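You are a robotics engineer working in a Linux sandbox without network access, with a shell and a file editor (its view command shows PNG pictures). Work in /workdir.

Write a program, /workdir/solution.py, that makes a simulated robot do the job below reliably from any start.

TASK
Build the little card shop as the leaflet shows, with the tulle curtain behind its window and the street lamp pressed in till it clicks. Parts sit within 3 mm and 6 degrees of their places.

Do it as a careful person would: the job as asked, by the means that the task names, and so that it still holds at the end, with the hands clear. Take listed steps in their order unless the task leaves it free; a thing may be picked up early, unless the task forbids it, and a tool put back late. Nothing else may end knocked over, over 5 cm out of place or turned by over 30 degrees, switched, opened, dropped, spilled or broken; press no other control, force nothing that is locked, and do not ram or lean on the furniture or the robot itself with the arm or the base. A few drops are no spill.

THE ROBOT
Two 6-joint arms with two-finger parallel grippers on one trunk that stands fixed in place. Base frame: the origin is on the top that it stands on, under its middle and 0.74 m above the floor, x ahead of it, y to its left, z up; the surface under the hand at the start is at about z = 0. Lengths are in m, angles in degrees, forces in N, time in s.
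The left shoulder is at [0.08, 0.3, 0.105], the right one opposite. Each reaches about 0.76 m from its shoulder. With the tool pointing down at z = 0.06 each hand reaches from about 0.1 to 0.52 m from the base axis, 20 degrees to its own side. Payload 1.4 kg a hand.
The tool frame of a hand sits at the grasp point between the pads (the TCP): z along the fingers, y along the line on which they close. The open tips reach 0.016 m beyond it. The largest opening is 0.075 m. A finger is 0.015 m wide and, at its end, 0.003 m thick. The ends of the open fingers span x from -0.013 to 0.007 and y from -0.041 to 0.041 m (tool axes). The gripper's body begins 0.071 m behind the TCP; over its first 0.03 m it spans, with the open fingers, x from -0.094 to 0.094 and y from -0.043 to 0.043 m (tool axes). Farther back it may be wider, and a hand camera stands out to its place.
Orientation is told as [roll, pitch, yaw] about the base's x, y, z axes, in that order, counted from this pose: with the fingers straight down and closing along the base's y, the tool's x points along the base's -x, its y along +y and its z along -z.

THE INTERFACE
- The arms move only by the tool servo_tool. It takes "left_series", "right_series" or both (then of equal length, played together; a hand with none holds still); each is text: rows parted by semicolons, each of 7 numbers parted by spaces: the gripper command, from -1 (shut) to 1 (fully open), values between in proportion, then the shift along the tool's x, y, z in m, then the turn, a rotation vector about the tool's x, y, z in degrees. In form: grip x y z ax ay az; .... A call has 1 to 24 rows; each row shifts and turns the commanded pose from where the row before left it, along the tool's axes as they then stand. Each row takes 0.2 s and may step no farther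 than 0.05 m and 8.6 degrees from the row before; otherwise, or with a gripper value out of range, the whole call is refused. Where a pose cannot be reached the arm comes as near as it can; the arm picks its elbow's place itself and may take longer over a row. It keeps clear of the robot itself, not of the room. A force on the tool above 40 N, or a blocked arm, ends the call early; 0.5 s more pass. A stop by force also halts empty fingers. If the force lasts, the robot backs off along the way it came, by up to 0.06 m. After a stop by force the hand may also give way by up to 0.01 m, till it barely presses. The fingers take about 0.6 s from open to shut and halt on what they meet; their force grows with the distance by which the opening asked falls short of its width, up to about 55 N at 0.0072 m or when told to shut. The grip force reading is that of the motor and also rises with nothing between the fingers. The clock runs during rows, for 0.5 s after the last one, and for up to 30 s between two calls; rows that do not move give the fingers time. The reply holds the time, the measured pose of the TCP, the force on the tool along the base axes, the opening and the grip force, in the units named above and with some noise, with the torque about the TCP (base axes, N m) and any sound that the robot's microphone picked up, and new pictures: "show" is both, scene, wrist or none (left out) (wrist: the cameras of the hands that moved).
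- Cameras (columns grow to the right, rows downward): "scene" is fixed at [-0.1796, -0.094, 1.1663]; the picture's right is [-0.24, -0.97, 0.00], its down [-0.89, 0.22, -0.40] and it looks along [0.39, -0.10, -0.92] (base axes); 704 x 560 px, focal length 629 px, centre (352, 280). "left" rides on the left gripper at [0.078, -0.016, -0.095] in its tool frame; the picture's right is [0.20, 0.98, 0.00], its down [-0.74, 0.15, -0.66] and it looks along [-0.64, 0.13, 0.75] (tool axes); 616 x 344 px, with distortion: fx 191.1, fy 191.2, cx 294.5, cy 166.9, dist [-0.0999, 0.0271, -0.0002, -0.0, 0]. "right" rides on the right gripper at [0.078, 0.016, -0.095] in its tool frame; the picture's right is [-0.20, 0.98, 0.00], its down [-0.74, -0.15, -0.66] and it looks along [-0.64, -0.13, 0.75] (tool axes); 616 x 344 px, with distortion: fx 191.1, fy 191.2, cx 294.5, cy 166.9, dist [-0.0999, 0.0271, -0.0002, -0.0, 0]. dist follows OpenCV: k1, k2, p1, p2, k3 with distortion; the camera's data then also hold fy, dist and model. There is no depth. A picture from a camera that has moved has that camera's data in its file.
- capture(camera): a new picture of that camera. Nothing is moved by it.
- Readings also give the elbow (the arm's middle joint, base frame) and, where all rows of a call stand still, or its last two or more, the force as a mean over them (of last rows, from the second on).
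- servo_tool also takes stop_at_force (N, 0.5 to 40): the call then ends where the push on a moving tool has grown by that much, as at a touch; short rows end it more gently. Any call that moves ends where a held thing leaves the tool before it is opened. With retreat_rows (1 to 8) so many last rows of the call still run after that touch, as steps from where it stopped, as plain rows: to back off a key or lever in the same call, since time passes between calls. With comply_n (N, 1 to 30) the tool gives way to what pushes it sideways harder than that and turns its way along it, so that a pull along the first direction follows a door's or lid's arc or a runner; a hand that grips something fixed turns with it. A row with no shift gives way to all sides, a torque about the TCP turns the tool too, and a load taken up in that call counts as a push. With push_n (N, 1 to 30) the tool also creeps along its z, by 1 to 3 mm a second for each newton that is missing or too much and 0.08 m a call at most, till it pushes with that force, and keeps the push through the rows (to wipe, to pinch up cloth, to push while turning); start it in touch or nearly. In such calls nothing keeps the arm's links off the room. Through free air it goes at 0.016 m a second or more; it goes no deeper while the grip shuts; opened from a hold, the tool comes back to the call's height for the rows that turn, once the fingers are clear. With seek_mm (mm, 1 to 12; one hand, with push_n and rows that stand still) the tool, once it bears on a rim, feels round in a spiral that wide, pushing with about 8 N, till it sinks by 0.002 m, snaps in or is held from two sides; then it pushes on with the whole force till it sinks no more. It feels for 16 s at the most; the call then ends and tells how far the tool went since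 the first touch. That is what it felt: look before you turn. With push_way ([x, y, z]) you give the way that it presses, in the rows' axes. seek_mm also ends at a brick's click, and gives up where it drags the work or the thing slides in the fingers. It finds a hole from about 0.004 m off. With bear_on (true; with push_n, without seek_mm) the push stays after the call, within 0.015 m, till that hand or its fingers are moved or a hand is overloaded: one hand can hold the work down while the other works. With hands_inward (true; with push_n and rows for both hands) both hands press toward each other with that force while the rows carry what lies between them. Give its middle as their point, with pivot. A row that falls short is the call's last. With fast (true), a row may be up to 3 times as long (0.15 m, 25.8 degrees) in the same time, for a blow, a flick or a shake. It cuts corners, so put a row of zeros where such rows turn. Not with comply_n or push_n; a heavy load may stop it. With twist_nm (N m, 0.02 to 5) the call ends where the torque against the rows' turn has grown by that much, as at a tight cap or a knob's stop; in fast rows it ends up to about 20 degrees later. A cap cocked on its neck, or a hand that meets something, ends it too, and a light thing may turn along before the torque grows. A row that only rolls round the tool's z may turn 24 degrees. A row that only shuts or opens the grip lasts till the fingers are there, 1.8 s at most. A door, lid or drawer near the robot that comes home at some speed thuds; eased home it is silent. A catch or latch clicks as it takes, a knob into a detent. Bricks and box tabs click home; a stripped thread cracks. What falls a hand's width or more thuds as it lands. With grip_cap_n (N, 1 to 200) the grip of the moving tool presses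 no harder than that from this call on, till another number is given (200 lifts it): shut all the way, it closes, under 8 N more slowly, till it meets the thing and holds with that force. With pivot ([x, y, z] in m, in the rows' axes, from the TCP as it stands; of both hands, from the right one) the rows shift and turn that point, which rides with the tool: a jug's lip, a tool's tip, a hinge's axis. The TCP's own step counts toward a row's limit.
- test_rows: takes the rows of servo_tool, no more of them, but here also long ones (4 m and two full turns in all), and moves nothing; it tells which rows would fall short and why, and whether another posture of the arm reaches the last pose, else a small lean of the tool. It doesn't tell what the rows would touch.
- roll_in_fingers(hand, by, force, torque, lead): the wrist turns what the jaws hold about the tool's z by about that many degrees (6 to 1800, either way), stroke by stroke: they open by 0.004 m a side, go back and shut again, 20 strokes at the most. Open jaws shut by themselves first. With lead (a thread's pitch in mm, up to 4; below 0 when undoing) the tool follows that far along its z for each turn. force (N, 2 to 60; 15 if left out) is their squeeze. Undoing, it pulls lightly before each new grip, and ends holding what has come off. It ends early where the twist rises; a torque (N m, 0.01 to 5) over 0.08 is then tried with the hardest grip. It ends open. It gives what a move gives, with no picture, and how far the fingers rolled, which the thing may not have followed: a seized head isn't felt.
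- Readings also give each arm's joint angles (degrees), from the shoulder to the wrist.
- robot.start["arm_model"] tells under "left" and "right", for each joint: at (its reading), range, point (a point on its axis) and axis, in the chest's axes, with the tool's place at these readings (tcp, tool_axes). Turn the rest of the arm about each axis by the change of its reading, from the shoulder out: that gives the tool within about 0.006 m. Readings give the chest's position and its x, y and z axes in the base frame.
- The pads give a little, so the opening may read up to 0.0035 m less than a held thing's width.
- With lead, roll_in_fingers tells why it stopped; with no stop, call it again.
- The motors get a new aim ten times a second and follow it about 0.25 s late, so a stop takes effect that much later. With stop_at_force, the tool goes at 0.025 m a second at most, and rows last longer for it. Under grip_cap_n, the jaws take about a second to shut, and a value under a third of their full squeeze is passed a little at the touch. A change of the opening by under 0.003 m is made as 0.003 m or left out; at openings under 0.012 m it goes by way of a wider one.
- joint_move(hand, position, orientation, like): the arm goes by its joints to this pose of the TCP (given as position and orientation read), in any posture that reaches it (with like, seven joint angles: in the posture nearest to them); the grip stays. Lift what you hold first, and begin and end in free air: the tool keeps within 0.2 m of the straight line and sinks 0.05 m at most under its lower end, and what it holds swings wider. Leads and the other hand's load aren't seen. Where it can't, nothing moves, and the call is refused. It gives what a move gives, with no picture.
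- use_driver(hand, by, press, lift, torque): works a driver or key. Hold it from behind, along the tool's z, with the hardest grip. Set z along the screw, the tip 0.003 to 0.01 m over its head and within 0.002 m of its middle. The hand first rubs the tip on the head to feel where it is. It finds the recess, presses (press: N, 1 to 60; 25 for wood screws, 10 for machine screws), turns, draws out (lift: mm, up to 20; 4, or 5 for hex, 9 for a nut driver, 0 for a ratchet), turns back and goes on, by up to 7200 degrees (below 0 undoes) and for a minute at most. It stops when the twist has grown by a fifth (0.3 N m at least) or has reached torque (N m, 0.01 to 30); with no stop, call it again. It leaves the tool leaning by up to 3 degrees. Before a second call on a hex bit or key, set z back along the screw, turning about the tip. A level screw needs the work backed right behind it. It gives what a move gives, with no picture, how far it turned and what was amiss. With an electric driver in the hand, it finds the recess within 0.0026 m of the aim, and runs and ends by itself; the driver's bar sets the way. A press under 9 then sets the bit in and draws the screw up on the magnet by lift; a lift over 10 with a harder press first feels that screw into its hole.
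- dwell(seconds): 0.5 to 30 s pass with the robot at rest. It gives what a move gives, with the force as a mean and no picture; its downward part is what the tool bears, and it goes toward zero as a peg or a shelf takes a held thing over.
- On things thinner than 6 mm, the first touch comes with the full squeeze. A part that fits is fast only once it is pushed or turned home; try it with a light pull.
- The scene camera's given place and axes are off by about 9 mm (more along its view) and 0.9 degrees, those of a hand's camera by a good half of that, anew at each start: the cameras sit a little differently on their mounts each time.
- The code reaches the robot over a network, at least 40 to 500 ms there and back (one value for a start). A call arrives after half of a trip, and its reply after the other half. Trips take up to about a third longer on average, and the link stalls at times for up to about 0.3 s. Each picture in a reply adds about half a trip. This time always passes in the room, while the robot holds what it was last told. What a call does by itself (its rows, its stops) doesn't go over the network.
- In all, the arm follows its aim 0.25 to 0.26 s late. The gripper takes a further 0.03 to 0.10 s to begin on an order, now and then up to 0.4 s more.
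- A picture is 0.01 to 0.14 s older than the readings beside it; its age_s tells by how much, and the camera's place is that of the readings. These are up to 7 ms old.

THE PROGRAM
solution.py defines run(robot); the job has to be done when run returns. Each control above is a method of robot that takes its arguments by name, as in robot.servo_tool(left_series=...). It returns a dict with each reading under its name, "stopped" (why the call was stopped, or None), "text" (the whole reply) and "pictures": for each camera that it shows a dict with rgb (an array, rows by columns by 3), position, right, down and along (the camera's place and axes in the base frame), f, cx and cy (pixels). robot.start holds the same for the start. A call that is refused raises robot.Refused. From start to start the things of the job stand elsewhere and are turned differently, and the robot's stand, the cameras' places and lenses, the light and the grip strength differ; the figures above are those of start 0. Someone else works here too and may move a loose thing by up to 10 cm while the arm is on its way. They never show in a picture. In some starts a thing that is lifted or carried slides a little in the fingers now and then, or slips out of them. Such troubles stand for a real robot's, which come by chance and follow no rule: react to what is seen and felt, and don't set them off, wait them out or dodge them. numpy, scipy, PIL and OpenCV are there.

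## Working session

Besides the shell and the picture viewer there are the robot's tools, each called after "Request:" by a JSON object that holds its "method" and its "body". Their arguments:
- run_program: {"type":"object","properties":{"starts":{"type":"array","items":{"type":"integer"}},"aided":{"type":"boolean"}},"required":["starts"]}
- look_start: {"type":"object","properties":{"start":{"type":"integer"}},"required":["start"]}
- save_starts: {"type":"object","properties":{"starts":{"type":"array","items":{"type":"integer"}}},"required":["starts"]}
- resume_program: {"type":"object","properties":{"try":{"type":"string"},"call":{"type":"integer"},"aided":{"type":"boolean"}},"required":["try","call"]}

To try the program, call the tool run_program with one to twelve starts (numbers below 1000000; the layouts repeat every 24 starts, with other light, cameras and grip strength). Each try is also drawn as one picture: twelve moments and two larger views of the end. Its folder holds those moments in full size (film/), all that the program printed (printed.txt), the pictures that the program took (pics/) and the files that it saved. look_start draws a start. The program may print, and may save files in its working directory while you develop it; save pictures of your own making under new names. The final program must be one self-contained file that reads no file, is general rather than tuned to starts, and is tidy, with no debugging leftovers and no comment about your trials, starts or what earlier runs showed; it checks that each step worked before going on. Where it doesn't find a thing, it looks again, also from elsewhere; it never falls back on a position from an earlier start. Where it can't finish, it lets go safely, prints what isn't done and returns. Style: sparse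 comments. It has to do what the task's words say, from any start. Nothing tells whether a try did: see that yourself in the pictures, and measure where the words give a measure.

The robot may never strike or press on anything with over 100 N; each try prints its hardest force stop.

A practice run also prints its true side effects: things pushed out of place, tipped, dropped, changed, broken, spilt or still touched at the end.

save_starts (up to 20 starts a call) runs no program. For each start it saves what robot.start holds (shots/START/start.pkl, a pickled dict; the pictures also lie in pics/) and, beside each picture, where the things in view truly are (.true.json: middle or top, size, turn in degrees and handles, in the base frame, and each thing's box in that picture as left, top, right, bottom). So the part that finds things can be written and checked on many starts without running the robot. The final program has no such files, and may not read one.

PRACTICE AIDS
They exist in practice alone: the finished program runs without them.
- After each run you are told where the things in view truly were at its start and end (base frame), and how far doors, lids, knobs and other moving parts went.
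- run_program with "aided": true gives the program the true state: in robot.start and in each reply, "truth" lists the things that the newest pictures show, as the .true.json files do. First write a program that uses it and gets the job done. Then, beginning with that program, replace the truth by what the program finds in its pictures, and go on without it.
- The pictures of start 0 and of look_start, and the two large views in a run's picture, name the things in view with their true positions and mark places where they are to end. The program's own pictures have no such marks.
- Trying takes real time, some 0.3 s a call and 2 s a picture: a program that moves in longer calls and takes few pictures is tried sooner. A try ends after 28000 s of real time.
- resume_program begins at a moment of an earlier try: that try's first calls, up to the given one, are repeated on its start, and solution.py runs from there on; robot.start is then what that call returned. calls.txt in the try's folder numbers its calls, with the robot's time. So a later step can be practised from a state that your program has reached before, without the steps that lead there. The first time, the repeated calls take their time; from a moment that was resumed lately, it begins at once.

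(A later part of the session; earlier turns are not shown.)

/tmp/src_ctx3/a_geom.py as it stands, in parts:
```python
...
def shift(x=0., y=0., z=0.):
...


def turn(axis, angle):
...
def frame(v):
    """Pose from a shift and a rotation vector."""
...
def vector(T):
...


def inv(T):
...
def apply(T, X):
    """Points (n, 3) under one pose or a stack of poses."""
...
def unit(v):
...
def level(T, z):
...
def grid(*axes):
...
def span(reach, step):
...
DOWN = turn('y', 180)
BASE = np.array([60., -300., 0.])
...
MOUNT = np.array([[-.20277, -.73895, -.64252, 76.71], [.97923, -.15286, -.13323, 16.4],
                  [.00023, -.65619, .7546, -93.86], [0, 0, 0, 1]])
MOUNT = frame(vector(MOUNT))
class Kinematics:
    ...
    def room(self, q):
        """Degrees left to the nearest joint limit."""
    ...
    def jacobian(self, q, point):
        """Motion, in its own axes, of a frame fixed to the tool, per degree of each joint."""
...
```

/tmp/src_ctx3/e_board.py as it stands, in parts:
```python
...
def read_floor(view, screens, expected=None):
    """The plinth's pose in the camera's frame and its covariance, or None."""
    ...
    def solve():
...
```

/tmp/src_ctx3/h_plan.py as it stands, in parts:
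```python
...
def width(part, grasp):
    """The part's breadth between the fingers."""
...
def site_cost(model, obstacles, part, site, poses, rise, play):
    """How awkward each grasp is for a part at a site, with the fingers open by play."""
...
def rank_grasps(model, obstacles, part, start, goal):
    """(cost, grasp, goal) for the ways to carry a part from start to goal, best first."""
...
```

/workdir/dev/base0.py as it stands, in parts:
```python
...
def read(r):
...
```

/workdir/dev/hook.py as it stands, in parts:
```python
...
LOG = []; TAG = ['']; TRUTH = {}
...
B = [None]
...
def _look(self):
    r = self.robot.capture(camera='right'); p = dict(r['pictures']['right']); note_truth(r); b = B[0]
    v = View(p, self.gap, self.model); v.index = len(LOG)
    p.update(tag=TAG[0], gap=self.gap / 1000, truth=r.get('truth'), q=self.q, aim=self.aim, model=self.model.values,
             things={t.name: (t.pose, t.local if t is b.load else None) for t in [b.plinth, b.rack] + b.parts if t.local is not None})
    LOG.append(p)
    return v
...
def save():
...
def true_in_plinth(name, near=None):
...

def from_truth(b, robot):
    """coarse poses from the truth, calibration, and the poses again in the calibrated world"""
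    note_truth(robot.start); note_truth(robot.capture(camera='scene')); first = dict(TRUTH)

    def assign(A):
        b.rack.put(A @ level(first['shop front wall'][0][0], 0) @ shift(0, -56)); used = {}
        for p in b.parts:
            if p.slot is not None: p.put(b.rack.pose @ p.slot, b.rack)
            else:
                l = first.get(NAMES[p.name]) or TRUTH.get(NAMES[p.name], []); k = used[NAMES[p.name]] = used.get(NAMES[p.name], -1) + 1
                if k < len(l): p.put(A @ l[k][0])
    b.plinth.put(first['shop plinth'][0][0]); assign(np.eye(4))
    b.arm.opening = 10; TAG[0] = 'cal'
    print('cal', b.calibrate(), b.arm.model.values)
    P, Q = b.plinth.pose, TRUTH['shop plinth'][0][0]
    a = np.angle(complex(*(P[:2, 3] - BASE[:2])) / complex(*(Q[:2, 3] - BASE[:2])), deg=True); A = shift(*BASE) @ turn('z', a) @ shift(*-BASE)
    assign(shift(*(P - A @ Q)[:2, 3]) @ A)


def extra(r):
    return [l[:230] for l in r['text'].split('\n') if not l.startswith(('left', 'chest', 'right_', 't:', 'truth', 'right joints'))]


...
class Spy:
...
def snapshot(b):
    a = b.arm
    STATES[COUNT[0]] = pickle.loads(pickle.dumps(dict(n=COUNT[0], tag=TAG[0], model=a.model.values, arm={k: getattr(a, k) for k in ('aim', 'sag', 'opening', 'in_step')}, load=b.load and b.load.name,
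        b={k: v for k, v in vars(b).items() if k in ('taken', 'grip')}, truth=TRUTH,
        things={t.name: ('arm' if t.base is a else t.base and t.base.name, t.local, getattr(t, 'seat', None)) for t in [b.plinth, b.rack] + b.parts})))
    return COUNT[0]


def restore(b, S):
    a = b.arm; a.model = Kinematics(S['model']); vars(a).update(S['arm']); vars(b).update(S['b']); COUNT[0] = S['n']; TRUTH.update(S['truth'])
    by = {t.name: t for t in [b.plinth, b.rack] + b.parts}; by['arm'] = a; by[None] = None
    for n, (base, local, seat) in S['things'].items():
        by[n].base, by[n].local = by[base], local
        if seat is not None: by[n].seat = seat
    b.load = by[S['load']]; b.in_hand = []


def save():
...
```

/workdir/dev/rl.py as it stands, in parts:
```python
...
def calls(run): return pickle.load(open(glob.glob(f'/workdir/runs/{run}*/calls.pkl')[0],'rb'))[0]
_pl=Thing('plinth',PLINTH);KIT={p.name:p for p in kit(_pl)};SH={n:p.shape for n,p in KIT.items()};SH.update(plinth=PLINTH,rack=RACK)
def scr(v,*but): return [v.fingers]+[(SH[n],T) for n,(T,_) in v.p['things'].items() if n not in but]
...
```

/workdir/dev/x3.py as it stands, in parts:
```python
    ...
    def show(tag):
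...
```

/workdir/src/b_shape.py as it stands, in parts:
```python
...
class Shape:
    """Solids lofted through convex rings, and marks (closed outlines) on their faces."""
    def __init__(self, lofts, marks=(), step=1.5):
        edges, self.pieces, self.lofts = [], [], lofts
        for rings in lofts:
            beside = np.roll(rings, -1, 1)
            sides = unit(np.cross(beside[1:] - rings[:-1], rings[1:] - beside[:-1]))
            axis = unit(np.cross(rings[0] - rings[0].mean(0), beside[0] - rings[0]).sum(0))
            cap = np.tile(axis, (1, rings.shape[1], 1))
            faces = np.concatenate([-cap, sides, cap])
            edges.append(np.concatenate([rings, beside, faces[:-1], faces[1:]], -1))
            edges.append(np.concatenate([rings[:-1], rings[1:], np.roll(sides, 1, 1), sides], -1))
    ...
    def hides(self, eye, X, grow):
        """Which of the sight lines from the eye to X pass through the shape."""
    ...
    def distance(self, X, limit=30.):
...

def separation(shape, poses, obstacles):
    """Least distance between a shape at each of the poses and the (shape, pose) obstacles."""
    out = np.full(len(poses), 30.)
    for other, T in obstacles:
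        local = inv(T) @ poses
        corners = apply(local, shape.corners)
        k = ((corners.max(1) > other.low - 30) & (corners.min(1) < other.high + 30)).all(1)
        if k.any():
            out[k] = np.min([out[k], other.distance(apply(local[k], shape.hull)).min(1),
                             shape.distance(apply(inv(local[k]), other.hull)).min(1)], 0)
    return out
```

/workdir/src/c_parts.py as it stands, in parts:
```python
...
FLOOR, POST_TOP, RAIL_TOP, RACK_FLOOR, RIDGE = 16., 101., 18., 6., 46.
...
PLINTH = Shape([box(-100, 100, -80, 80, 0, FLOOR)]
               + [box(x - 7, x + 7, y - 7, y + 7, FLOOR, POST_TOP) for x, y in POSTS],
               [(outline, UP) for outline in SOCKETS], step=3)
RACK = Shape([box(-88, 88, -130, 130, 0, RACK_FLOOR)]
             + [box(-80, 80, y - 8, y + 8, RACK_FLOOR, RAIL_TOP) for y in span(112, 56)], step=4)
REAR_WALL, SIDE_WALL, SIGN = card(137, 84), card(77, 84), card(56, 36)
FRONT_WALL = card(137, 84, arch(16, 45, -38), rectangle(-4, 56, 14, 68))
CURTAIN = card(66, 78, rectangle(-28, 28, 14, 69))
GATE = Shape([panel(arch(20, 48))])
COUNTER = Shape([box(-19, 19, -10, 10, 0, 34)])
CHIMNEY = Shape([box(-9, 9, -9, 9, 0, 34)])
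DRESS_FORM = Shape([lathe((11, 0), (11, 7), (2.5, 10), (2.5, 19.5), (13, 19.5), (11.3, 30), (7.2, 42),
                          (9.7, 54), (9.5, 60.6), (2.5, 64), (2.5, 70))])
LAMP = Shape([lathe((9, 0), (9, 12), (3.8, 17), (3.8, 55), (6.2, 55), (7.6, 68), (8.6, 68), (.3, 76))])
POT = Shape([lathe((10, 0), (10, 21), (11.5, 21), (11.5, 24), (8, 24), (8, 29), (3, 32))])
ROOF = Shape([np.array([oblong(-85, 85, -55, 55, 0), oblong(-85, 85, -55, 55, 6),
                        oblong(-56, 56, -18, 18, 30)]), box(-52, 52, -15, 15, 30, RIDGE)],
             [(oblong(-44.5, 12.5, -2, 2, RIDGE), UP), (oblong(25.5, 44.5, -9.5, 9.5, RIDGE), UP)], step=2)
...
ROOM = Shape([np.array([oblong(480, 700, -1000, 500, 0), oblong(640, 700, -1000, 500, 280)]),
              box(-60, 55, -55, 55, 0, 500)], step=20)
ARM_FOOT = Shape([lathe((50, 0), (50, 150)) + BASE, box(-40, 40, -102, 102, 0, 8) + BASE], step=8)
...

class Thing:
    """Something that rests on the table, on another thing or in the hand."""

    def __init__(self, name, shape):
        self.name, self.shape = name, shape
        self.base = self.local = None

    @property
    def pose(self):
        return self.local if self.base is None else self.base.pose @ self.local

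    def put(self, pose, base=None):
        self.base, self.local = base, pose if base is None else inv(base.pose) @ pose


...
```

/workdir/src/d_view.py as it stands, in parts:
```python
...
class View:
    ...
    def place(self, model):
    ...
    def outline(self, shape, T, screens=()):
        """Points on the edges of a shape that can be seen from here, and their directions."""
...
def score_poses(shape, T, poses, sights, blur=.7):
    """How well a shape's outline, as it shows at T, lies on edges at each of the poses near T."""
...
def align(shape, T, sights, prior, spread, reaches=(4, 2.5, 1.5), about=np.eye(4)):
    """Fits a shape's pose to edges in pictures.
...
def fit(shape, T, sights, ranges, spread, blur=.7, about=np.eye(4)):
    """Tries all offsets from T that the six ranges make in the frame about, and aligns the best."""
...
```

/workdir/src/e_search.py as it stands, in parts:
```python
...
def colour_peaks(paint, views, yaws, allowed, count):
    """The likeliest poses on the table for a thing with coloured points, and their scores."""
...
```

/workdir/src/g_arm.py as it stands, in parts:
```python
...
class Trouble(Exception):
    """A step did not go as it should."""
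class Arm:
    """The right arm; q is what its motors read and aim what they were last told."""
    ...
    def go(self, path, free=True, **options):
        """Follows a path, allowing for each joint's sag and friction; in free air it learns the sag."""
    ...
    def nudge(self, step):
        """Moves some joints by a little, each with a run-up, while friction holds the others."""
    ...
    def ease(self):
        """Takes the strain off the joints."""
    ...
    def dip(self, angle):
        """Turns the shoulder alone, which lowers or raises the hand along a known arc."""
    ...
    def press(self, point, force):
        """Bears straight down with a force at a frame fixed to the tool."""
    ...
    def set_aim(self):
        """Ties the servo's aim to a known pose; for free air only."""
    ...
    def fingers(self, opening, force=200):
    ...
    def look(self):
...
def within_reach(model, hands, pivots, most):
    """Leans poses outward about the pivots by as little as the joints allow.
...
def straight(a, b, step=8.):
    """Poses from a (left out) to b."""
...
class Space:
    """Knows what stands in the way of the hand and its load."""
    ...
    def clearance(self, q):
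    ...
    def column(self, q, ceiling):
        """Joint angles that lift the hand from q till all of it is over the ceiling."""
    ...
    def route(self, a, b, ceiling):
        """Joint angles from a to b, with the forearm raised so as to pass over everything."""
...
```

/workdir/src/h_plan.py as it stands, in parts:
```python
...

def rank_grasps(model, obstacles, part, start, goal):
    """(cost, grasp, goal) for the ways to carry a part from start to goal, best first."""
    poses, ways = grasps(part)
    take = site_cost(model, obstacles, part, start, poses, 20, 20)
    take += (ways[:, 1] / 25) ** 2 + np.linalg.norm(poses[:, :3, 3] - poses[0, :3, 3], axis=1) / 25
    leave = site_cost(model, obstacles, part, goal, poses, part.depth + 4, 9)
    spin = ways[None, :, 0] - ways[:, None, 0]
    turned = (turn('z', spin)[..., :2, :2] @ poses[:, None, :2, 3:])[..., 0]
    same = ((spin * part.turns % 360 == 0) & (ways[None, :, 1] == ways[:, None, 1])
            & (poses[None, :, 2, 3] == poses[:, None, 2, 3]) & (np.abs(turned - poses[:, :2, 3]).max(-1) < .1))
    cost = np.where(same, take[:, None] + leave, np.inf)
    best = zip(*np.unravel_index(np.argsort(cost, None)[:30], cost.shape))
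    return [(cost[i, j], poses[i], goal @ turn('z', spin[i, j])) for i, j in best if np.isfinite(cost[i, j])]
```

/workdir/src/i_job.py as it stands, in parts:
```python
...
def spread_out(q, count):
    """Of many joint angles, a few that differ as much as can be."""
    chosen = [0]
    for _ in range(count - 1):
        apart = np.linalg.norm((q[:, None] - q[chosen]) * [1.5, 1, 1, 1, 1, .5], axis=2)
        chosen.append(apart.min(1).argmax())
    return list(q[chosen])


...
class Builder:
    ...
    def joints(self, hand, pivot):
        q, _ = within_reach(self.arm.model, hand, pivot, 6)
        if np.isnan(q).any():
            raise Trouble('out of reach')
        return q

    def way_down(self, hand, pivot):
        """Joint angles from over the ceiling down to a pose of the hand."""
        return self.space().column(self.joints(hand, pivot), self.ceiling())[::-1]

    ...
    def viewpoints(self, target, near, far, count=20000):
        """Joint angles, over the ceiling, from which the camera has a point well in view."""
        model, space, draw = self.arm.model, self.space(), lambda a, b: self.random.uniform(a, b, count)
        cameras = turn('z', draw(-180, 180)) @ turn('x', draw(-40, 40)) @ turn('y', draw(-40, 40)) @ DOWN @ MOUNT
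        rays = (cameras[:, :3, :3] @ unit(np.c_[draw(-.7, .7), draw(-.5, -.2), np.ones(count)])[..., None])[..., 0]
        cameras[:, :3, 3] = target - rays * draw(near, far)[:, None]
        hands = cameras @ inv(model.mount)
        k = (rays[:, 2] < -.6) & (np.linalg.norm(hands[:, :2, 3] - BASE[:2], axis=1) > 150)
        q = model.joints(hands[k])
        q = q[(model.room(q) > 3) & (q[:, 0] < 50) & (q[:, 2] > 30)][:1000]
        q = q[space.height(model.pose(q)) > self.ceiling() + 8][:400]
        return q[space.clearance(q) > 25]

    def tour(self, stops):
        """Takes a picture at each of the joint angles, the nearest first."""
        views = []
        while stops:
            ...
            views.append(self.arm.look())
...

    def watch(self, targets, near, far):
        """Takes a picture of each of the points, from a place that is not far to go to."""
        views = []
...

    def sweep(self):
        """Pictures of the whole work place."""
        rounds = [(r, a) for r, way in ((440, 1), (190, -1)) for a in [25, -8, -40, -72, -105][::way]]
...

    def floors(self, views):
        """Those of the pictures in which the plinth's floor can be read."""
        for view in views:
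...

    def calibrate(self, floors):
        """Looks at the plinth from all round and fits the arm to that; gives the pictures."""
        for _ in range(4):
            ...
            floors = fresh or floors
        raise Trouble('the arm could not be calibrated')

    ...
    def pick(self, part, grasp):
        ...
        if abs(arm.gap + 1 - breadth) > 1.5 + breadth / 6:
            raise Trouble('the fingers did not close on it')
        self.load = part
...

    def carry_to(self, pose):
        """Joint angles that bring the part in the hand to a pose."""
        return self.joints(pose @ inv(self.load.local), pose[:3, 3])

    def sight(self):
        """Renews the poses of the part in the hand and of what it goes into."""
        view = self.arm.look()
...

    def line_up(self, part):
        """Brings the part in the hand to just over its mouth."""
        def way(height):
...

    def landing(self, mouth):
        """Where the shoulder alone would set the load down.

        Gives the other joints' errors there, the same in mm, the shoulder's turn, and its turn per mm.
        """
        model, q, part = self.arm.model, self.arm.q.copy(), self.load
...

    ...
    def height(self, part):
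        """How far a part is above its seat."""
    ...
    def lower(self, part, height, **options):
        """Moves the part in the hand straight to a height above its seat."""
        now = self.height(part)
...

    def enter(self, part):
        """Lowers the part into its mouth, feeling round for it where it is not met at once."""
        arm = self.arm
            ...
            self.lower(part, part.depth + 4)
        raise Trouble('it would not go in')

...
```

```bash
cd /workdir; cp -r src /tmp/src_ctx4; python - <<'E'
p='src/b_shape.py';s=open(p).read()
s=s.replace("edges, self.pieces, self.lofts = [], [], lofts","edges, self.pieces, self.lofts, self.marks = [], [], lofts, marks")
s=s.replace('''def separation(''','''def joined(placed):
    """One shape from (shape, pose) pairs."""
    if len(placed) == 1:
        return placed[0][0]
    return Shape([apply(T, rings) for shape, T in placed for rings in shape.lofts],
                 [(apply(T, outline), T[:3, :3] @ n) for shape, T in placed for outline, n in shape.marks], step=3)


def separation(''');open(p,'w').write(s)
p='src/c_parts.py';s=open(p).read()
s=s[:s.index('class Thing:')]+'''# Shade, redness and blueness (logarithms, against the bare table), then the spread of each.
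RED, BRICK = (-1.2, 1, .25, .5, .3, .2), (-1.05, .42, -.25, .3, .15, .25)
SLATE, BLACK = (-.85, .1, .1, .2, .07, .07), (-1.45, .08, .03, .45, .12, .15)
IRON, GLOW = (-1.6, -.03, 0, .5, .1, .15), (-.15, .02, -.35, .3, .08, .15)
CLAY, ROSE = (-1.05, .5, -.45, .3, .15, .35), (-1.05, .4, .26, .6, .22, .13)
GREY, PALE = (-.5, -.01, .19, .35, .05, .05), (0, -.05, .16, .2, .05, .05)
PINK, GREEN = (-.47, .2, .11, .2, .12, .07), (-.43, -.1, -.03, .2, .12, .07)
WOOD, HOLE = (-.35, .15, -.2, .25, .07, .13), (-1.7, .1, .2, .6, .17, .1)


def dots(colour, xs, ys, zs):
    return [(point, colour) for point in grid(xs, ys, zs)]


PAINT = {
    PLINTH: dots(PALE, [-40, -15, 26, 75], [-68], [FLOOR]),
    RACK: dots(WOOD, [-80, 80], [-84, -28, 28, 84], [RACK_FLOOR]),
    REAR_WALL: dots(PINK, [-55, -20, 20, 55], [0], [54]),
    SIDE_WALL: dots(GREEN, [-20, 20], [0], [54]),
    COUNTER: dots(RED, [-15, 0, 15], [0], [10, 32]),
    CHIMNEY: dots(BRICK, [0], [0], [6, 16]) + dots(SLATE, [0], [0], [33]),
    DRESS_FORM: dots(BLACK, [0], [0], [4, 25, 42, 56]),
    LAMP: dots(IRON, [0], [0], [6, 25, 42]) + dots(GLOW, [0], [0], [61]),
    POT: dots(CLAY, [0], [0], [4, 14]) + dots(ROSE, [0], [0], [28]),
    ROOF: (dots(GREY, [-45, -30, 0, 18], [-9, 9], [RIDGE]) + dots(HOLE, [35], [0], [RIDGE])
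           + dots(PALE, [-70, 0, 70], [-40, 40], [15])),
}


class Thing:
    """Something that rests on the table, on another thing or in the hand; turns: its symmetry."""

    def __init__(self, name, shape, turns=1):
        self.name, self.shape, self.turns, self.round = name, shape, turns, turns > 4
        self.base = self.local = None

    @property
    def pose(self):
        return self.local if self.base is None else self.base.pose @ self.local

    def put(self, pose, base=None):
        self.base, self.local = base, pose if base is None else inv(base.pose) @ pose


class Site:
    """A place for a part: where it enters its host, and how far it goes in."""

    def __init__(self, host, mouth, depth, yaw=0):
        self.host, self.mouth, self.depth, self.yaw = host, mouth, depth, yaw
        self.local = shift(*mouth) @ shift(z=-depth) @ turn('z', yaw)

    @property
    def pose(self):
        return self.local if self.host is None else self.host.pose @ self.local

    def turned(self, angle):
        return Site(self.host, self.mouth, self.depth, self.yaw + angle)


class Part(Thing):
    """A piece of the kit; holds: the (x, z) at which it may be gripped, best first."""

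    def __init__(self, name, shape, turns, home, holds, slot=None, force=200):
        super().__init__(name, shape, turns)
        self.home, self.holds, self.slot, self.force = home, np.array(holds), slot, force


def kit(plinth, rack):
    """The parts in the leaflet's order."""
    def floor(x, y, depth=8):
        return Site(plinth, (x, y, FLOOR), depth)

    def grooves(x, y, yaw=0):
        return Site(plinth, (x, y, POST_TOP), POST_TOP - FLOOR, yaw)

    def slot(x, y):
        return Site(rack, (x, y, RAIL_TOP), RAIL_TOP - RACK_FLOOR)
    roof = Part('roof', ROOF, 1, Site(plinth, (0, 20, POST_TOP), 4), grid([0, 15, -15], [47]))
    side = grid([0, 10, -10], [70, 77])
    front = [(-17, 76), (0, 80), (-17, 67), (-17, 58), (-32, 76), (20, 80)]
    return [
        Part('counter', COUNTER, 2, floor(-34, 34), grid([0, 7], [31, 36])),
        Part('dress form', DRESS_FORM, 24, floor(26, 14), [(0, 54)]),
        Part('curtain', CURTAIN, 2, floor(26, -8), grid([18, -18], [77]), slot(40, -112)),
        Part('rear wall', REAR_WALL, 2, grooves(0, 62), grid([0, 20, -20], [66, 76, 56]), slot(0, 112)),
        Part('left wall', SIDE_WALL, 2, grooves(-72, 20, 90), side, slot(-40, 0)),
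        Part('right wall', SIDE_WALL, 2, grooves(72, 20, 90), side, slot(40, -56)),
        Part('gate', GATE, 2, floor(-38, -39), [(0, 60)], slot(-50, -112)),
        Part('front wall', FRONT_WALL, 1, grooves(0, -22), front, slot(0, 56)),
        Part('left pot', POT, 24, floor(6, -58), [(0, 27)], force=12),
        Part('right pot', POT, 24, floor(46, -58), [(0, 27)], force=12),
        Part('lamp', LAMP, 24, floor(-80, -60, 10), [(0, 63)]),
        roof,
        Part('chimney', CHIMNEY, 4, Site(roof, (35, 0, RIDGE), 8), grid([0], [28, 33])),
        Part('sign', SIGN, 2, Site(roof, (-16, 0, RIDGE), 8), grid([0, 10, -10], [31, 34]), slot(-45, -56)),
    ]
''';open(p,'w').write(s)
p='src/h_plan.py';s=open(p).read()
s=s.replace('''def rank_grasps(model, obstacles, part, start, goal):
    """(cost, grasp, goal) for the ways to carry a part from start to goal, best first."""''','''def rank_grasps(model, obstacles, part, start, site):
    """(cost, grasp, site) for the ways to carry a part from start to a site, best first."""''')
s=s.replace("site_cost(model, obstacles, part, goal, poses, part.depth + 4, 9)","site_cost(model, obstacles, part, site.pose, poses, site.depth + 4, 9)")
s=s.replace("goal @ turn('z', spin[i, j])","site.turned(spin[i, j])");open(p,'w').write(s)
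E
rm src/i_job.py
cat > src/i_bench.py <<'E'


# ---------------------------------------------------------------- the work place

EYE = np.eye(4)


def spread_out(q, count):
    """Of many joint angles, a few that differ as much as can be."""
    chosen = [0]
    for _ in range(count - 1):
        apart = np.linalg.norm((q[:, None] - q[chosen]) * [1.5, 1, 1, 1, 1, .5], axis=2)
        chosen.append(apart.min(1).argmax())
    return list(q[chosen])


class Bench:
    """Keeps track of where things are, and moves the hand about between them."""

    def __init__(self, robot):
        self.arm, self.random = Arm(robot), np.random.default_rng(1)
        self.plinth, self.rack = Thing('plinth', PLINTH), Thing('rack', RACK)
        self.parts, self.load, self.margin = kit(self.plinth, self.rack), None, 45
        for part in self.parts:
            if part.slot:
                part.base, part.local = self.rack, part.slot.local

    def family(self, thing):
        """A thing and all that it carries, each with its pose in the thing's frame."""
        members = {thing: EYE}
        for part in self.parts:
            if part.base is thing:
                members.update({member: part.local @ T for member, T in self.family(part).items()})
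        return members

    def obstacles(self, *others):
        roots = [t for t in [self.plinth, self.rack] + self.parts if t.base is None and t.local is not None]
        return [(thing.shape, root.pose @ T) for root in roots for thing, T in self.family(root).items()
                if thing not in others]

    def space(self):
        load = self.load and (self.load.shape, self.load.local)
        return Space(self.arm.model, self.obstacles(), max(self.arm.gap, self.arm.opening), load)

    def ceiling(self):
        tops = [apply(T, shape.corners)[:, 2].max() for shape, T in self.obstacles()]
        return max([POST_TOP] + tops) + self.margin

    def rise(self):
        path = self.space().column(self.arm.q, self.ceiling())
        if len(path) > 1:
            self.arm.go(path[1:])
        if not self.arm.in_step:
            self.arm.set_aim()

    def travel(self, q):
        self.rise()
        self.arm.go(self.space().route(self.arm.q, q, self.ceiling()))

    def joints(self, hand, pivot):
        q, _ = within_reach(self.arm.model, hand, pivot, 6)
        if np.isnan(q).any():
            raise Trouble('out of reach')
        return q

    def way_down(self, hand, pivot):
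        """Joint angles from over the ceiling down to a pose of the hand."""
        return self.space().column(self.joints(hand, pivot), self.ceiling())[::-1]

    def viewpoints(self, target, near, far, count=20000):
        """Joint angles, over the ceiling, from which the camera has a point well in view."""
        model, space, draw = self.arm.model, self.space(), lambda a, b: self.random.uniform(a, b, count)
        cameras = turn('z', draw(-180, 180)) @ turn('x', draw(-40, 40)) @ turn('y', draw(-40, 40)) @ DOWN @ MOUNT
        sight = unit(np.c_[draw(-.7, .7) * (1.6 if self.load else 1), draw(-.5, -.2), np.ones(count)])
        sight *= draw(near, far)[:, None]
        rays = (cameras[:, :3, :3] @ sight[..., None])[..., 0]
        cameras[:, :3, 3] = target - rays
        hands = cameras @ inv(model.mount)
        k = (unit(rays)[:, 2] < -.6) & (np.linalg.norm(hands[:, :2, 3] - BASE[:2], axis=1) > 150)
        if self.load:
            mount = inv(self.load.local) @ model.mount
            k &= ~self.load.shape.hides(mount[:3, 3], apply(mount, sight), 25)
        q = model.joints(hands[k])
        q = q[(model.room(q) > 3) & (q[:, 0] < 50) & (q[:, 2] > 30)][:2000]
        q = q[space.height(model.pose(q)) > self.ceiling() + 8][:400]
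        return q[space.clearance(q) > 25] if len(q) else q

    def tour(self, stops):
        """Takes a picture at each of the joint angles, the nearest first."""
        views = []
        while stops:
            self.travel(stops.pop(np.abs(stops - self.arm.q).max(1).argmin()))
            views.append(self.arm.look())
        return views

    def watch(self, targets, near, far):
        """Takes a picture of each of the points, from a place that is not far to go to."""
        views = []
        for target in targets:
            q = self.viewpoints(target, near, far)
            if len(q):
                views += self.tour([q[np.abs(q - self.arm.q).max(1).argsort()[len(q) // 20]]])
        return views

    def circle_round(self, target, count, near=170, far=300):
        """Takes pictures of a point from different sides."""
        for extra in (0, 100, 200):
            q = self.viewpoints(target, near, far + extra)
            if len(q) > 20:
                return self.tour(spread_out(q[np.abs(q - self.arm.q).max(1).argsort()], count))
        raise Trouble('no place to look from')

    def sweep(self):
        """Pictures of the whole work place."""
        rounds = [(r, a) for r, way in ((440, 1), (190, -1)) for a in [25, -8, -40, -72, -105][::way]]
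        return self.watch([apply(shift(*BASE) @ turn('z', a), [(r, 0, 0)])[0] for r, a in rounds], 280, 340)

    def screens(self, view, *others):
        held = [(self.load.shape, view.hand @ self.load.local)] if self.load and self.load not in others else []
        return [view.fingers, (ARM_FOOT, EYE)] + held + self.obstacles(*others)

    def sights(self, views, *others):
        return [(view, EYE, self.screens(view, *others)) for view in views]

    def floors(self, views):
        """Those of the pictures in which the plinth's floor can be read."""
        for view in views:
            view.board = read_floor(view, [view.fingers])
        return [view for view in views if view.board]

    def calibrate(self, floors):
        """Looks at the plinth from all round and fits the arm to that; gives the pictures."""
        for _ in range(4):
            self.plinth.put(level(floors[-1].camera @ floors[-1].board[0], 0))
            views = self.circle_round(apply(self.plinth.pose, [(0, 25, FLOOR)])[0], 9)
            fresh = self.floors(views)
            for used in (floors + fresh, fresh) if len(fresh) > 5 else ():
                model, errors = calibrate(self.arm.model, used)
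                if errors.max() < 4:
                    self.arm.model, self.margin = model, 14
                    used[-1].place(model)
                    self.plinth.put(level(used[-1].camera @ used[-1].board[0], 0))
                    return views
            floors = fresh or floors
        raise Trouble('the arm could not be calibrated')

    def survey(self):
        self.arm.opening, views, floors = 10, [], []
        for _ in range(3):
            if not floors:
                views = self.sweep()
                floors = self.floors(views)
        if not floors:
            raise Trouble('the plinth is nowhere to be seen')
        views += self.calibrate(floors)
        for view in views:
            view.place(self.arm.model)
        loose = [self.rack] + [part for part in self.parts if not part.slot]
        for thing in sorted(loose, key=lambda thing: -thing.shape.high[0]):
            self.search(thing, views)
        for thing in loose:
            if thing.local is None or not self.confirm(thing):
                self.find(thing)

    def assembly(self, thing):
        """The shape and the coloured points of a thing with all that it carries."""
        family = self.family(thing)
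        return (joined([(member.shape, T) for member, T in family.items()]),
                [(apply(T, [point])[0], colour) for member, T in family.items()
                 for point, colour in PAINT.get(member.shape, [])])

    def match(self, thing, T, views, reach, swing):
        """Fits a thing's outline near T; gives the pose and the support."""
        shape, sights = self.assembly(thing)[0], self.sights(views, *self.family(thing))
        sights.sort(key=lambda s: -len(s[0].outline(shape, T, s[2])[0]) / np.sum((s[0].camera - T)[:3, 3] ** 2))
        swing, play = 0 if thing.round else swing, 1 if thing.base is None else 4
        ranges = span(reach, 1.5), span(reach, 1.5), 0, 0, 0, span(swing, min(100 / shape.high[0], 7.5))
        return fit(shape, level(T, T[2, 3]), sights[:6], ranges, (9, 9, .3 * play, .1 * play, .1 * play, swing + .1), 1.)

    def search(self, thing, views, near=None):
        """Looks for a thing on the table by its colours and outline; tells whether it seems to be there."""
        shape, paint = self.assembly(thing)
        taken = self.obstacles(*self.family(thing)) + [(ROOM, EYE), (ARM_FOOT, EYE)]
        allowed = np.min([other.distance(apply(inv(T), TABLE + [0, 0, 4])) for other, T in taken], 0) > 5
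        if near is not None:
            allowed &= np.linalg.norm(TABLE[..., :2] - near[:2], axis=2) < 200
        small = shape.high[0] < 25
        yaws = np.arange(0, 1 if thing.round else 360 / thing.turns, 15 if small else 4)
        found = [(colour, *self.match(thing, T, views, 7.5, 45 if small else 6))
                 for colour, T in colour_peaks(paint, views, yaws, allowed, 3)]
        colour, T, support = max(found, key=lambda f: f[0] * f[2])
        self.found = colour, support
        if colour * support > .15:
            thing.put(T)
        return colour * support > .15

    def locate(self, thing, views, reach, swing):
        """Renews a thing's pose from pictures; tells whether it is there."""
        T, support = self.match(thing, thing.pose, views, reach, swing)
        self.support = support
        if support > .33:
            thing.put(T, thing.base)
        return support > .33

    def confirm(self, thing):
        """Looks closely at where a thing seems to be; tells whether it is there."""
        views = self.circle_round(thing.pose[:3, 3] + [0, 0, 30], 4 if thing is self.rack else 2, 150, 260)
        if thing.shape is ROOF:
            thing.put(max((self.match(thing, thing.pose @ turn('z', a), views, 3, 2) for a in (0, 180)),
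                          key=lambda f: f[1])[0])
        return self.locate(thing, views, 6, 4) and (thing is not self.plinth or self.track_plinth(views[-1]))

    def find(self, thing):
        """Looks for a thing round where it last was, and then everywhere."""
        for near in [thing.local[:3, 3]] * 2 * (thing.local is not None) + [None] * 2:
            views = self.sweep() if near is None else self.circle_round(near, 4, 260, 360)
            if thing is self.plinth and any(self.read_plinth(view) for view in views[::-1]):
                return
            if self.search(thing, views, near) and self.confirm(thing):
                return
        raise Trouble(f'the {thing.name} is nowhere to be seen')

    def read_plinth(self, view):
        """Renews the plinth's pose from its floor, where that shows."""
        view.board = read_floor(view, self.screens(view, self.plinth), self.plinth.pose)
        if view.board:
            T, cov = view.camera @ view.board[0], view.board[1]
            off = vector(inv(T) @ level(T, 0))[2:5]
            self.plinth.put(T @ frame(cov[:, 2:5] @ np.linalg.solve(cov[2:5, 2:5] + np.diag([.5, .15, .15]) ** 2, off)))
        return bool(view.board)

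    def track_plinth(self, view):
        """Renews the plinth's pose from a picture; tells whether it was seen."""
        if self.read_plinth(view):
            return True
        T, support = align(PLINTH, self.plinth.pose, self.sights([view], self.plinth),
                           level(self.plinth.pose, 0), (1, 1, .2, .05, .05, .4))
        view.dbg = support
        if support > .4:
            self.plinth.put(T)
        return support > .4
E
cat > src/j_build.py <<'E'


# ---------------------------------------------------------------- building

FEEL = [(0, 0), (0, 0), (1.6, 0), (-1.6, 0), (0, 1.4), (0, -1.4), (3.2, 0), (-3.2, 0),
        (1.6, 1.4), (-1.6, -1.4), (-1.6, 1.4), (1.6, -1.4), (4.8, 0), (-4.8, 0)]
CARDS = CURTAIN, GATE, SIGN


class Builder(Bench):
    """Picks parts up and sets them in; site is where the part in the hand is to go."""

    def check_load(self, views):
        """Renews the pose of the part in the hand, which may have slid."""
        part, sights = self.load, [(view, view.hand, [view.fingers]) for view in views]
        poses = frame(grid(span(6, 1), 0, np.arange(-4, 11), 0, span(12, 1.5), 0)) @ part.local
        scores = score_poses(part.shape, part.local, np.concatenate([poses, [part.local]]), sights)
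        self.slide = scores[-1], scores.max(), vector(poses[scores[:-1].argmax()] @ inv(part.local))[[0, 2, 4]]
        part.local, support = align(part.shape, part.local, sights, self.taken, (.3, .12, .2, .12, .1, .15),
                                    (2.5, 1.5), inv(self.taken))
        return support

    def spot(self, part, views, reach):
        """Renews the pose of a part that is about to be picked up."""
        thing = part.base or part
        if not self.locate(thing, views, reach if thing is part else 1.5, reach if thing is part else 0):
            self.astray = thing
            raise Trouble(f'the {thing.name} is not where it was')

    def pick(self, part, grasp):
        arm, breadth = self.arm, width(part, grasp)
        arm.opening = breadth + 20
        over = shift(z=part.shape.high[2] - grasp[2, 3] + 26)
        self.travel(self.way_down(over @ part.pose @ grasp, part.pose[:3, 3])[0])
        views = [arm.look()]
        self.spot(part, views, 9)
        arm.go(self.way_down(over @ part.pose @ grasp, part.pose[:3, 3]))
        views.append(arm.look())
        self.spot(part, views, 4.5)
        hand = part.pose @ grasp
        arm.go(arm.model.joints(straight(arm.pose, arm.model.pose(self.joints(hand, hand[:3, 3])))), stop_at_force=15)
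        arm.ease()
        arm.fingers(0, part.force)
        if abs(arm.gap + 1 - breadth) > 1.5 + breadth / 6:
            raise Trouble('the fingers did not close on it')
        self.load, off = part, vector(inv(arm.pose) @ part.pose @ grasp)
        part.base, part.local = arm, frame(off * [1, 0, 1, 0, 1, 0]) @ inv(grasp)
        self.taken, self.grip = part.local, arm.gap
        arm.look()
        arm.go(arm.model.joints(straight(arm.pose, shift(z=16) @ arm.pose, 4)))
        self.in_hand = [arm.look()]
        self.rise()
        self.in_hand.append(arm.look())
        self.check_load(self.in_hand)

    def carry_to(self, pose):
        """Joint angles that bring the part in the hand to a pose."""
        return self.joints(pose @ inv(self.load.local), pose[:3, 3])

    def sight(self):
        """Renews the poses of the part in the hand and of what it goes into."""
        view, host = self.arm.look(), self.site.host
        self.in_hand.append(view)
        self.check_load(self.in_hand[-2:])
        if host is self.plinth:
            seen = self.track_plinth(view) or self.load.shape is ROOF
        else:
            seen = host is None or self.locate(host, [view], 1.5, 0)
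        if not seen:
            self.astray = host.base or host
            raise Trouble(f'the {host.name} is not where it was')

    def line_up(self):
        """Brings the part in the hand to just over its mouth."""
        def way(height):
            over = self.site.pose @ shift(z=self.site.depth + height)
            return self.way_down(over @ inv(self.load.local), over[:3, 3])
        if self.load.shape is ROOF and not self.confirm(self.plinth):
            self.find(self.plinth)
        self.travel(way(15)[0])
        self.in_hand = []
        self.sight()
        self.arm.go(way(8))
        self.sight()

    def landing(self, mouth):
        """Where the shoulder alone would set the load down.

        Gives the other joints' errors there, the same in mm, the shoulder's turn, and its turn per mm.
        """
        model, q, part = self.arm.model, self.arm.q.copy(), self.load
        J = model.jacobian(q, part.local)
        for _ in range(3):
            miss = vector(inv(mouth) @ model.pose(q) @ part.local)
            q[1] -= miss[2] / J[2, 1]
        used = [0, 1, 3] if part.round else [0, 1, 3, 5]
        rows = [0, 1, 2, 5][:len(used)]
        error = np.zeros(6)
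        error[used] = np.linalg.solve(J[rows][:, used], miss[rows])
        error[1] = 0
        lever = np.hypot(J[0], J[1]) + np.abs(np.radians(J[5])) * part.shape.high[0]
        return error, np.abs(error) * lever, q[1] - self.arm.q[1], -1 / J[2, 1]

    def take_aim(self, mouth):
        for within in np.linspace(.3, .6, 8):
            error, size, *_ = self.landing(mouth)
            if size.max() < within:
                break
            self.arm.nudge(-error * (size >= within))

    def offset(self):
        """Where the part in the hand is against its seat."""
        return (inv(self.site.pose) @ self.load.pose)[:3, 3]

    def lower(self, height, **options):
        """Moves the part in the hand straight to a height above its seat."""
        x, y, now = self.offset()
        heights = np.linspace(now, height, int(abs(now - height) / 5) + 3)[1:]
        self.arm.go([self.carry_to(self.site.pose @ shift(x, y, h)) for h in heights], free=False, **options)

    def enter(self):
        """Lowers the part into its mouth, feeling round for it where it is not met at once."""
        arm, site = self.arm, self.site
        across = np.degrees(np.arctan2(-self.load.local[1, 0], self.load.local[1, 1]))
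        for n, (x, y, _) in enumerate(apply(turn('z', across), np.c_[FEEL, np.zeros(len(FEEL))])):
            arm.ease()
            mouth = site.pose @ shift(x, y, site.depth)
            arm.go(self.carry_to(mouth) - [0, 4 * self.landing(mouth)[3], 0, 0, 0, 0])
            arm.ease()
            if n % 3 == 0:
                self.sight()
                mouth = site.pose @ shift(x, y, site.depth)
            self.take_aim(mouth)
            *_, drop, per_mm = self.landing(mouth)
            arm.dip(drop + 4 * per_mm)
            self.lower(site.depth - 10)
            if self.offset()[2] < site.depth - self.entry:
                return
            self.lower(site.depth + 4)
        raise Trouble('it would not go in')

    def push_home(self):
        if self.site.depth > 10:
            self.lower(-3, stop_at_force=18)
        for force in (8, 14, 20, 26, 32) if self.load.shape is LAMP else (6,):
            self.arm.press(self.load.local, force)
            if 'click' in self.arm.reply['text']:
                break

    def prop(self):
        """A tall card cannot stand free in its loose slot: leans it a little on the slot's rear rim."""
        x, y, _ = (inv(self.plinth.pose) @ self.load.pose)[:3, 3]
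        rim = self.plinth.pose @ shift(x, y, FLOOR)
        upright = shift(*(self.load.pose - self.site.pose)[:2, 3]) @ self.site.pose
        leaned = rim @ shift(y=2) @ turn('x', -1.5) @ inv(rim) @ upright
        self.lower(3)
        self.arm.go([self.carry_to(shift(z=z) @ leaned) for z in (3, 3, 1, -1, -3)], free=False)

    def release(self):
        part = self.load
        self.arm.ease()
        if part.shape in CARDS:
            self.arm.fingers(self.grip + 4)
        self.arm.fingers(self.grip + 10)
        self.load, part.base, part.local = None, self.site.host, self.site.local
        self.rise()

    def set_in(self):
        self.line_up()
        self.entry = 3 if self.load.shape in (ROOF, LAMP) else 6.3
        self.enter()
        self.push_home()
        if self.load.shape in (CURTAIN, GATE):
            self.prop()
        self.release()

    def fetch(self, part):
        ways = rank_grasps(self.arm.model, self.obstacles(part), part, part.pose, part.home)
        if not ways:
            raise Trouble('no grasp will do')
        self.cost, grasp, self.site = ways[0]
        self.pick(part, grasp)

    def recover(self):
        """Gets the hand clear after trouble, and looks for what has gone astray."""
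        arm, part = self.arm, self.load
        arm.ease()
        if part and arm.gap < self.grip / 2:
            part.put(level(part.pose, 0))
            self.load, self.astray = None, part
        if not self.load and arm.opening == 0:
            arm.fingers(arm.gap + 10)
        self.rise()
        if self.astray:
            self.find(self.astray)

    def install(self, part):
        self.astray = None
        for attempt in range(4):
            try:
                if attempt:
                    self.recover()
                self.astray = None
                if not self.load:
                    self.fetch(part)
                self.set_in()
                return
            except Trouble as trouble:
                print(f'{part.name}: {trouble}')
        raise Trouble(f'the {part.name} could not be set in')
E
cat > dev/x6.py <<'E'

def wrap_print(name, show, cls=Builder, before=False):
    f = getattr(cls, name)
    def g(self, *a, **k):
        if before: show(self, *a)
        r = f(self, *a, **k)
        if not before: show(self, *a)
        return r
    setattr(cls, name, g)
def rel(b): return vector(inv(b.site.pose) @ b.load.pose)
def F(b): return b.arm.reply['right_ft_force']
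wrap_print('lower', lambda b, h: print('   lower %.0f' % h, rel(b), 'F', F(b)))
wrap_print('prop', lambda b: print('   prop', rel(b), 'F', F(b)))
wrap_print('check_load', lambda b, v: print('   load', len(LOG) - 1, vector(b.load.local @ inv(b.taken)), '%.2f %.2f' % b.slide[:2], b.slide[2]))
wrap_print('track_plinth', lambda b, v: print('   plinth', vector(b.plinth.pose)[[0, 1, 2, 5]], np.array(v.dbg).round(2)))
wrap_print('locate', lambda b, t, *a: print('   locate', t.name, len(LOG) - 1, '%.2f' % b.support, vector(t.pose)[[0, 1, 2, 5]]))
wrap_print('search', lambda b, t, *a: print('   search', t.name, '%.2f %.2f' % b.found))
wrap_print('press', lambda a, p, f: print('   press', f, rel(B[0]), 'F', F(B[0])), Arm)
wrap_print('pick', lambda b, p, g: print('==', p.name, 'cost %.1f' % b.cost, 'tilt %.0f' % np.degrees(np.arcsin(g[2, 0])), g[:3, 3], 'pic', len(LOG), 'call', COUNT[0]), before=True)
wrap_print('pick', lambda b, p, g: print(' gap %.1f force %.0f' % (b.arm.gap, b.arm.reply['right_grip_force']), 'call', snapshot(b)))
wrap_print('enter', lambda b: snapshot(b))


def run(robot):
    robot = Spy(robot); b = B[0] = Builder(robot); arm = b.arm; out = []
    try:
        if RESUME: restore(b, RESUME)
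        else: TAG[0] = 'survey'; b.survey()
        for part in b.parts:
            if part.base is part.home.host: continue
            TAG[0] = part.name; snapshot(b)
            b.install(part); v = arm.look()
            if TRUTH:
                t = true_in_plinth(part.name, inv(b.plinth.pose) @ part.pose)
                print(' true', t, 'want', vector(inv(b.plinth.pose) @ part.pose)[[0, 1, 2, 5]], 'curtain', true_in_plinth('curtain', np.eye(4))[1], 'gate', true_in_plinth('gate', np.eye(4))[1])
    except (Trouble, robot.Refused) as e:
        print('TROUBLE', e); arm.look()
    finally:
        save()
E
python - <<'E'
p='/workdir/dev/hook.py';s=open(p).read()
a=s.index('def from_truth');b=s.index('def extra(');s=s[:a]+s[b:]
s=s.replace("things={t.name: (t.pose, t.local if t is b.load else None) for t in [b.plinth, b.rack] + b.parts if t.local is not None})","things={t.name: (t.pose, t.local if t is b.load else None) for t in [b.plinth, b.rack] + b.parts if t.local is not None and (t.base is not b.rack or b.rack.local is not None)}, n=COUNT[0], site=b.site.pose if b.load else None)")
s=s.replace("t.local, getattr(t, 'seat', None)) for t in [b.plinth, b.rack] + b.parts})))","t.local) for t in [b.plinth, b.rack] + b.parts},\n        site=b.load and (b.site.host and b.site.host.name, b.site.mouth, b.site.depth, b.site.yaw))))")
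s=s.replace("('taken', 'grip')","('taken', 'grip', 'margin')")
s=s.replace("""    for n, (base, local, seat) in S['things'].items():
        by[n].base, by[n].local = by[base], local
        if seat is not None: by[n].seat = seat
""","""    for n, (base, local) in S['things'].items(): by[n].base, by[n].local = by[base], local
    if S['site']: b.site = Site(by[S['site'][0]], *S['site'][1:])
""")
open(p,'w').write(s)
p='/workdir/dev/rl.py';s=open(p).read()
s=s.replace("kit(_pl)","kit(_pl,Thing('rack',RACK))");open(p,'w').write(s)
E
./mk.sh dev/hook.py dev/x6.py
```

```text
1610 solution.py
```

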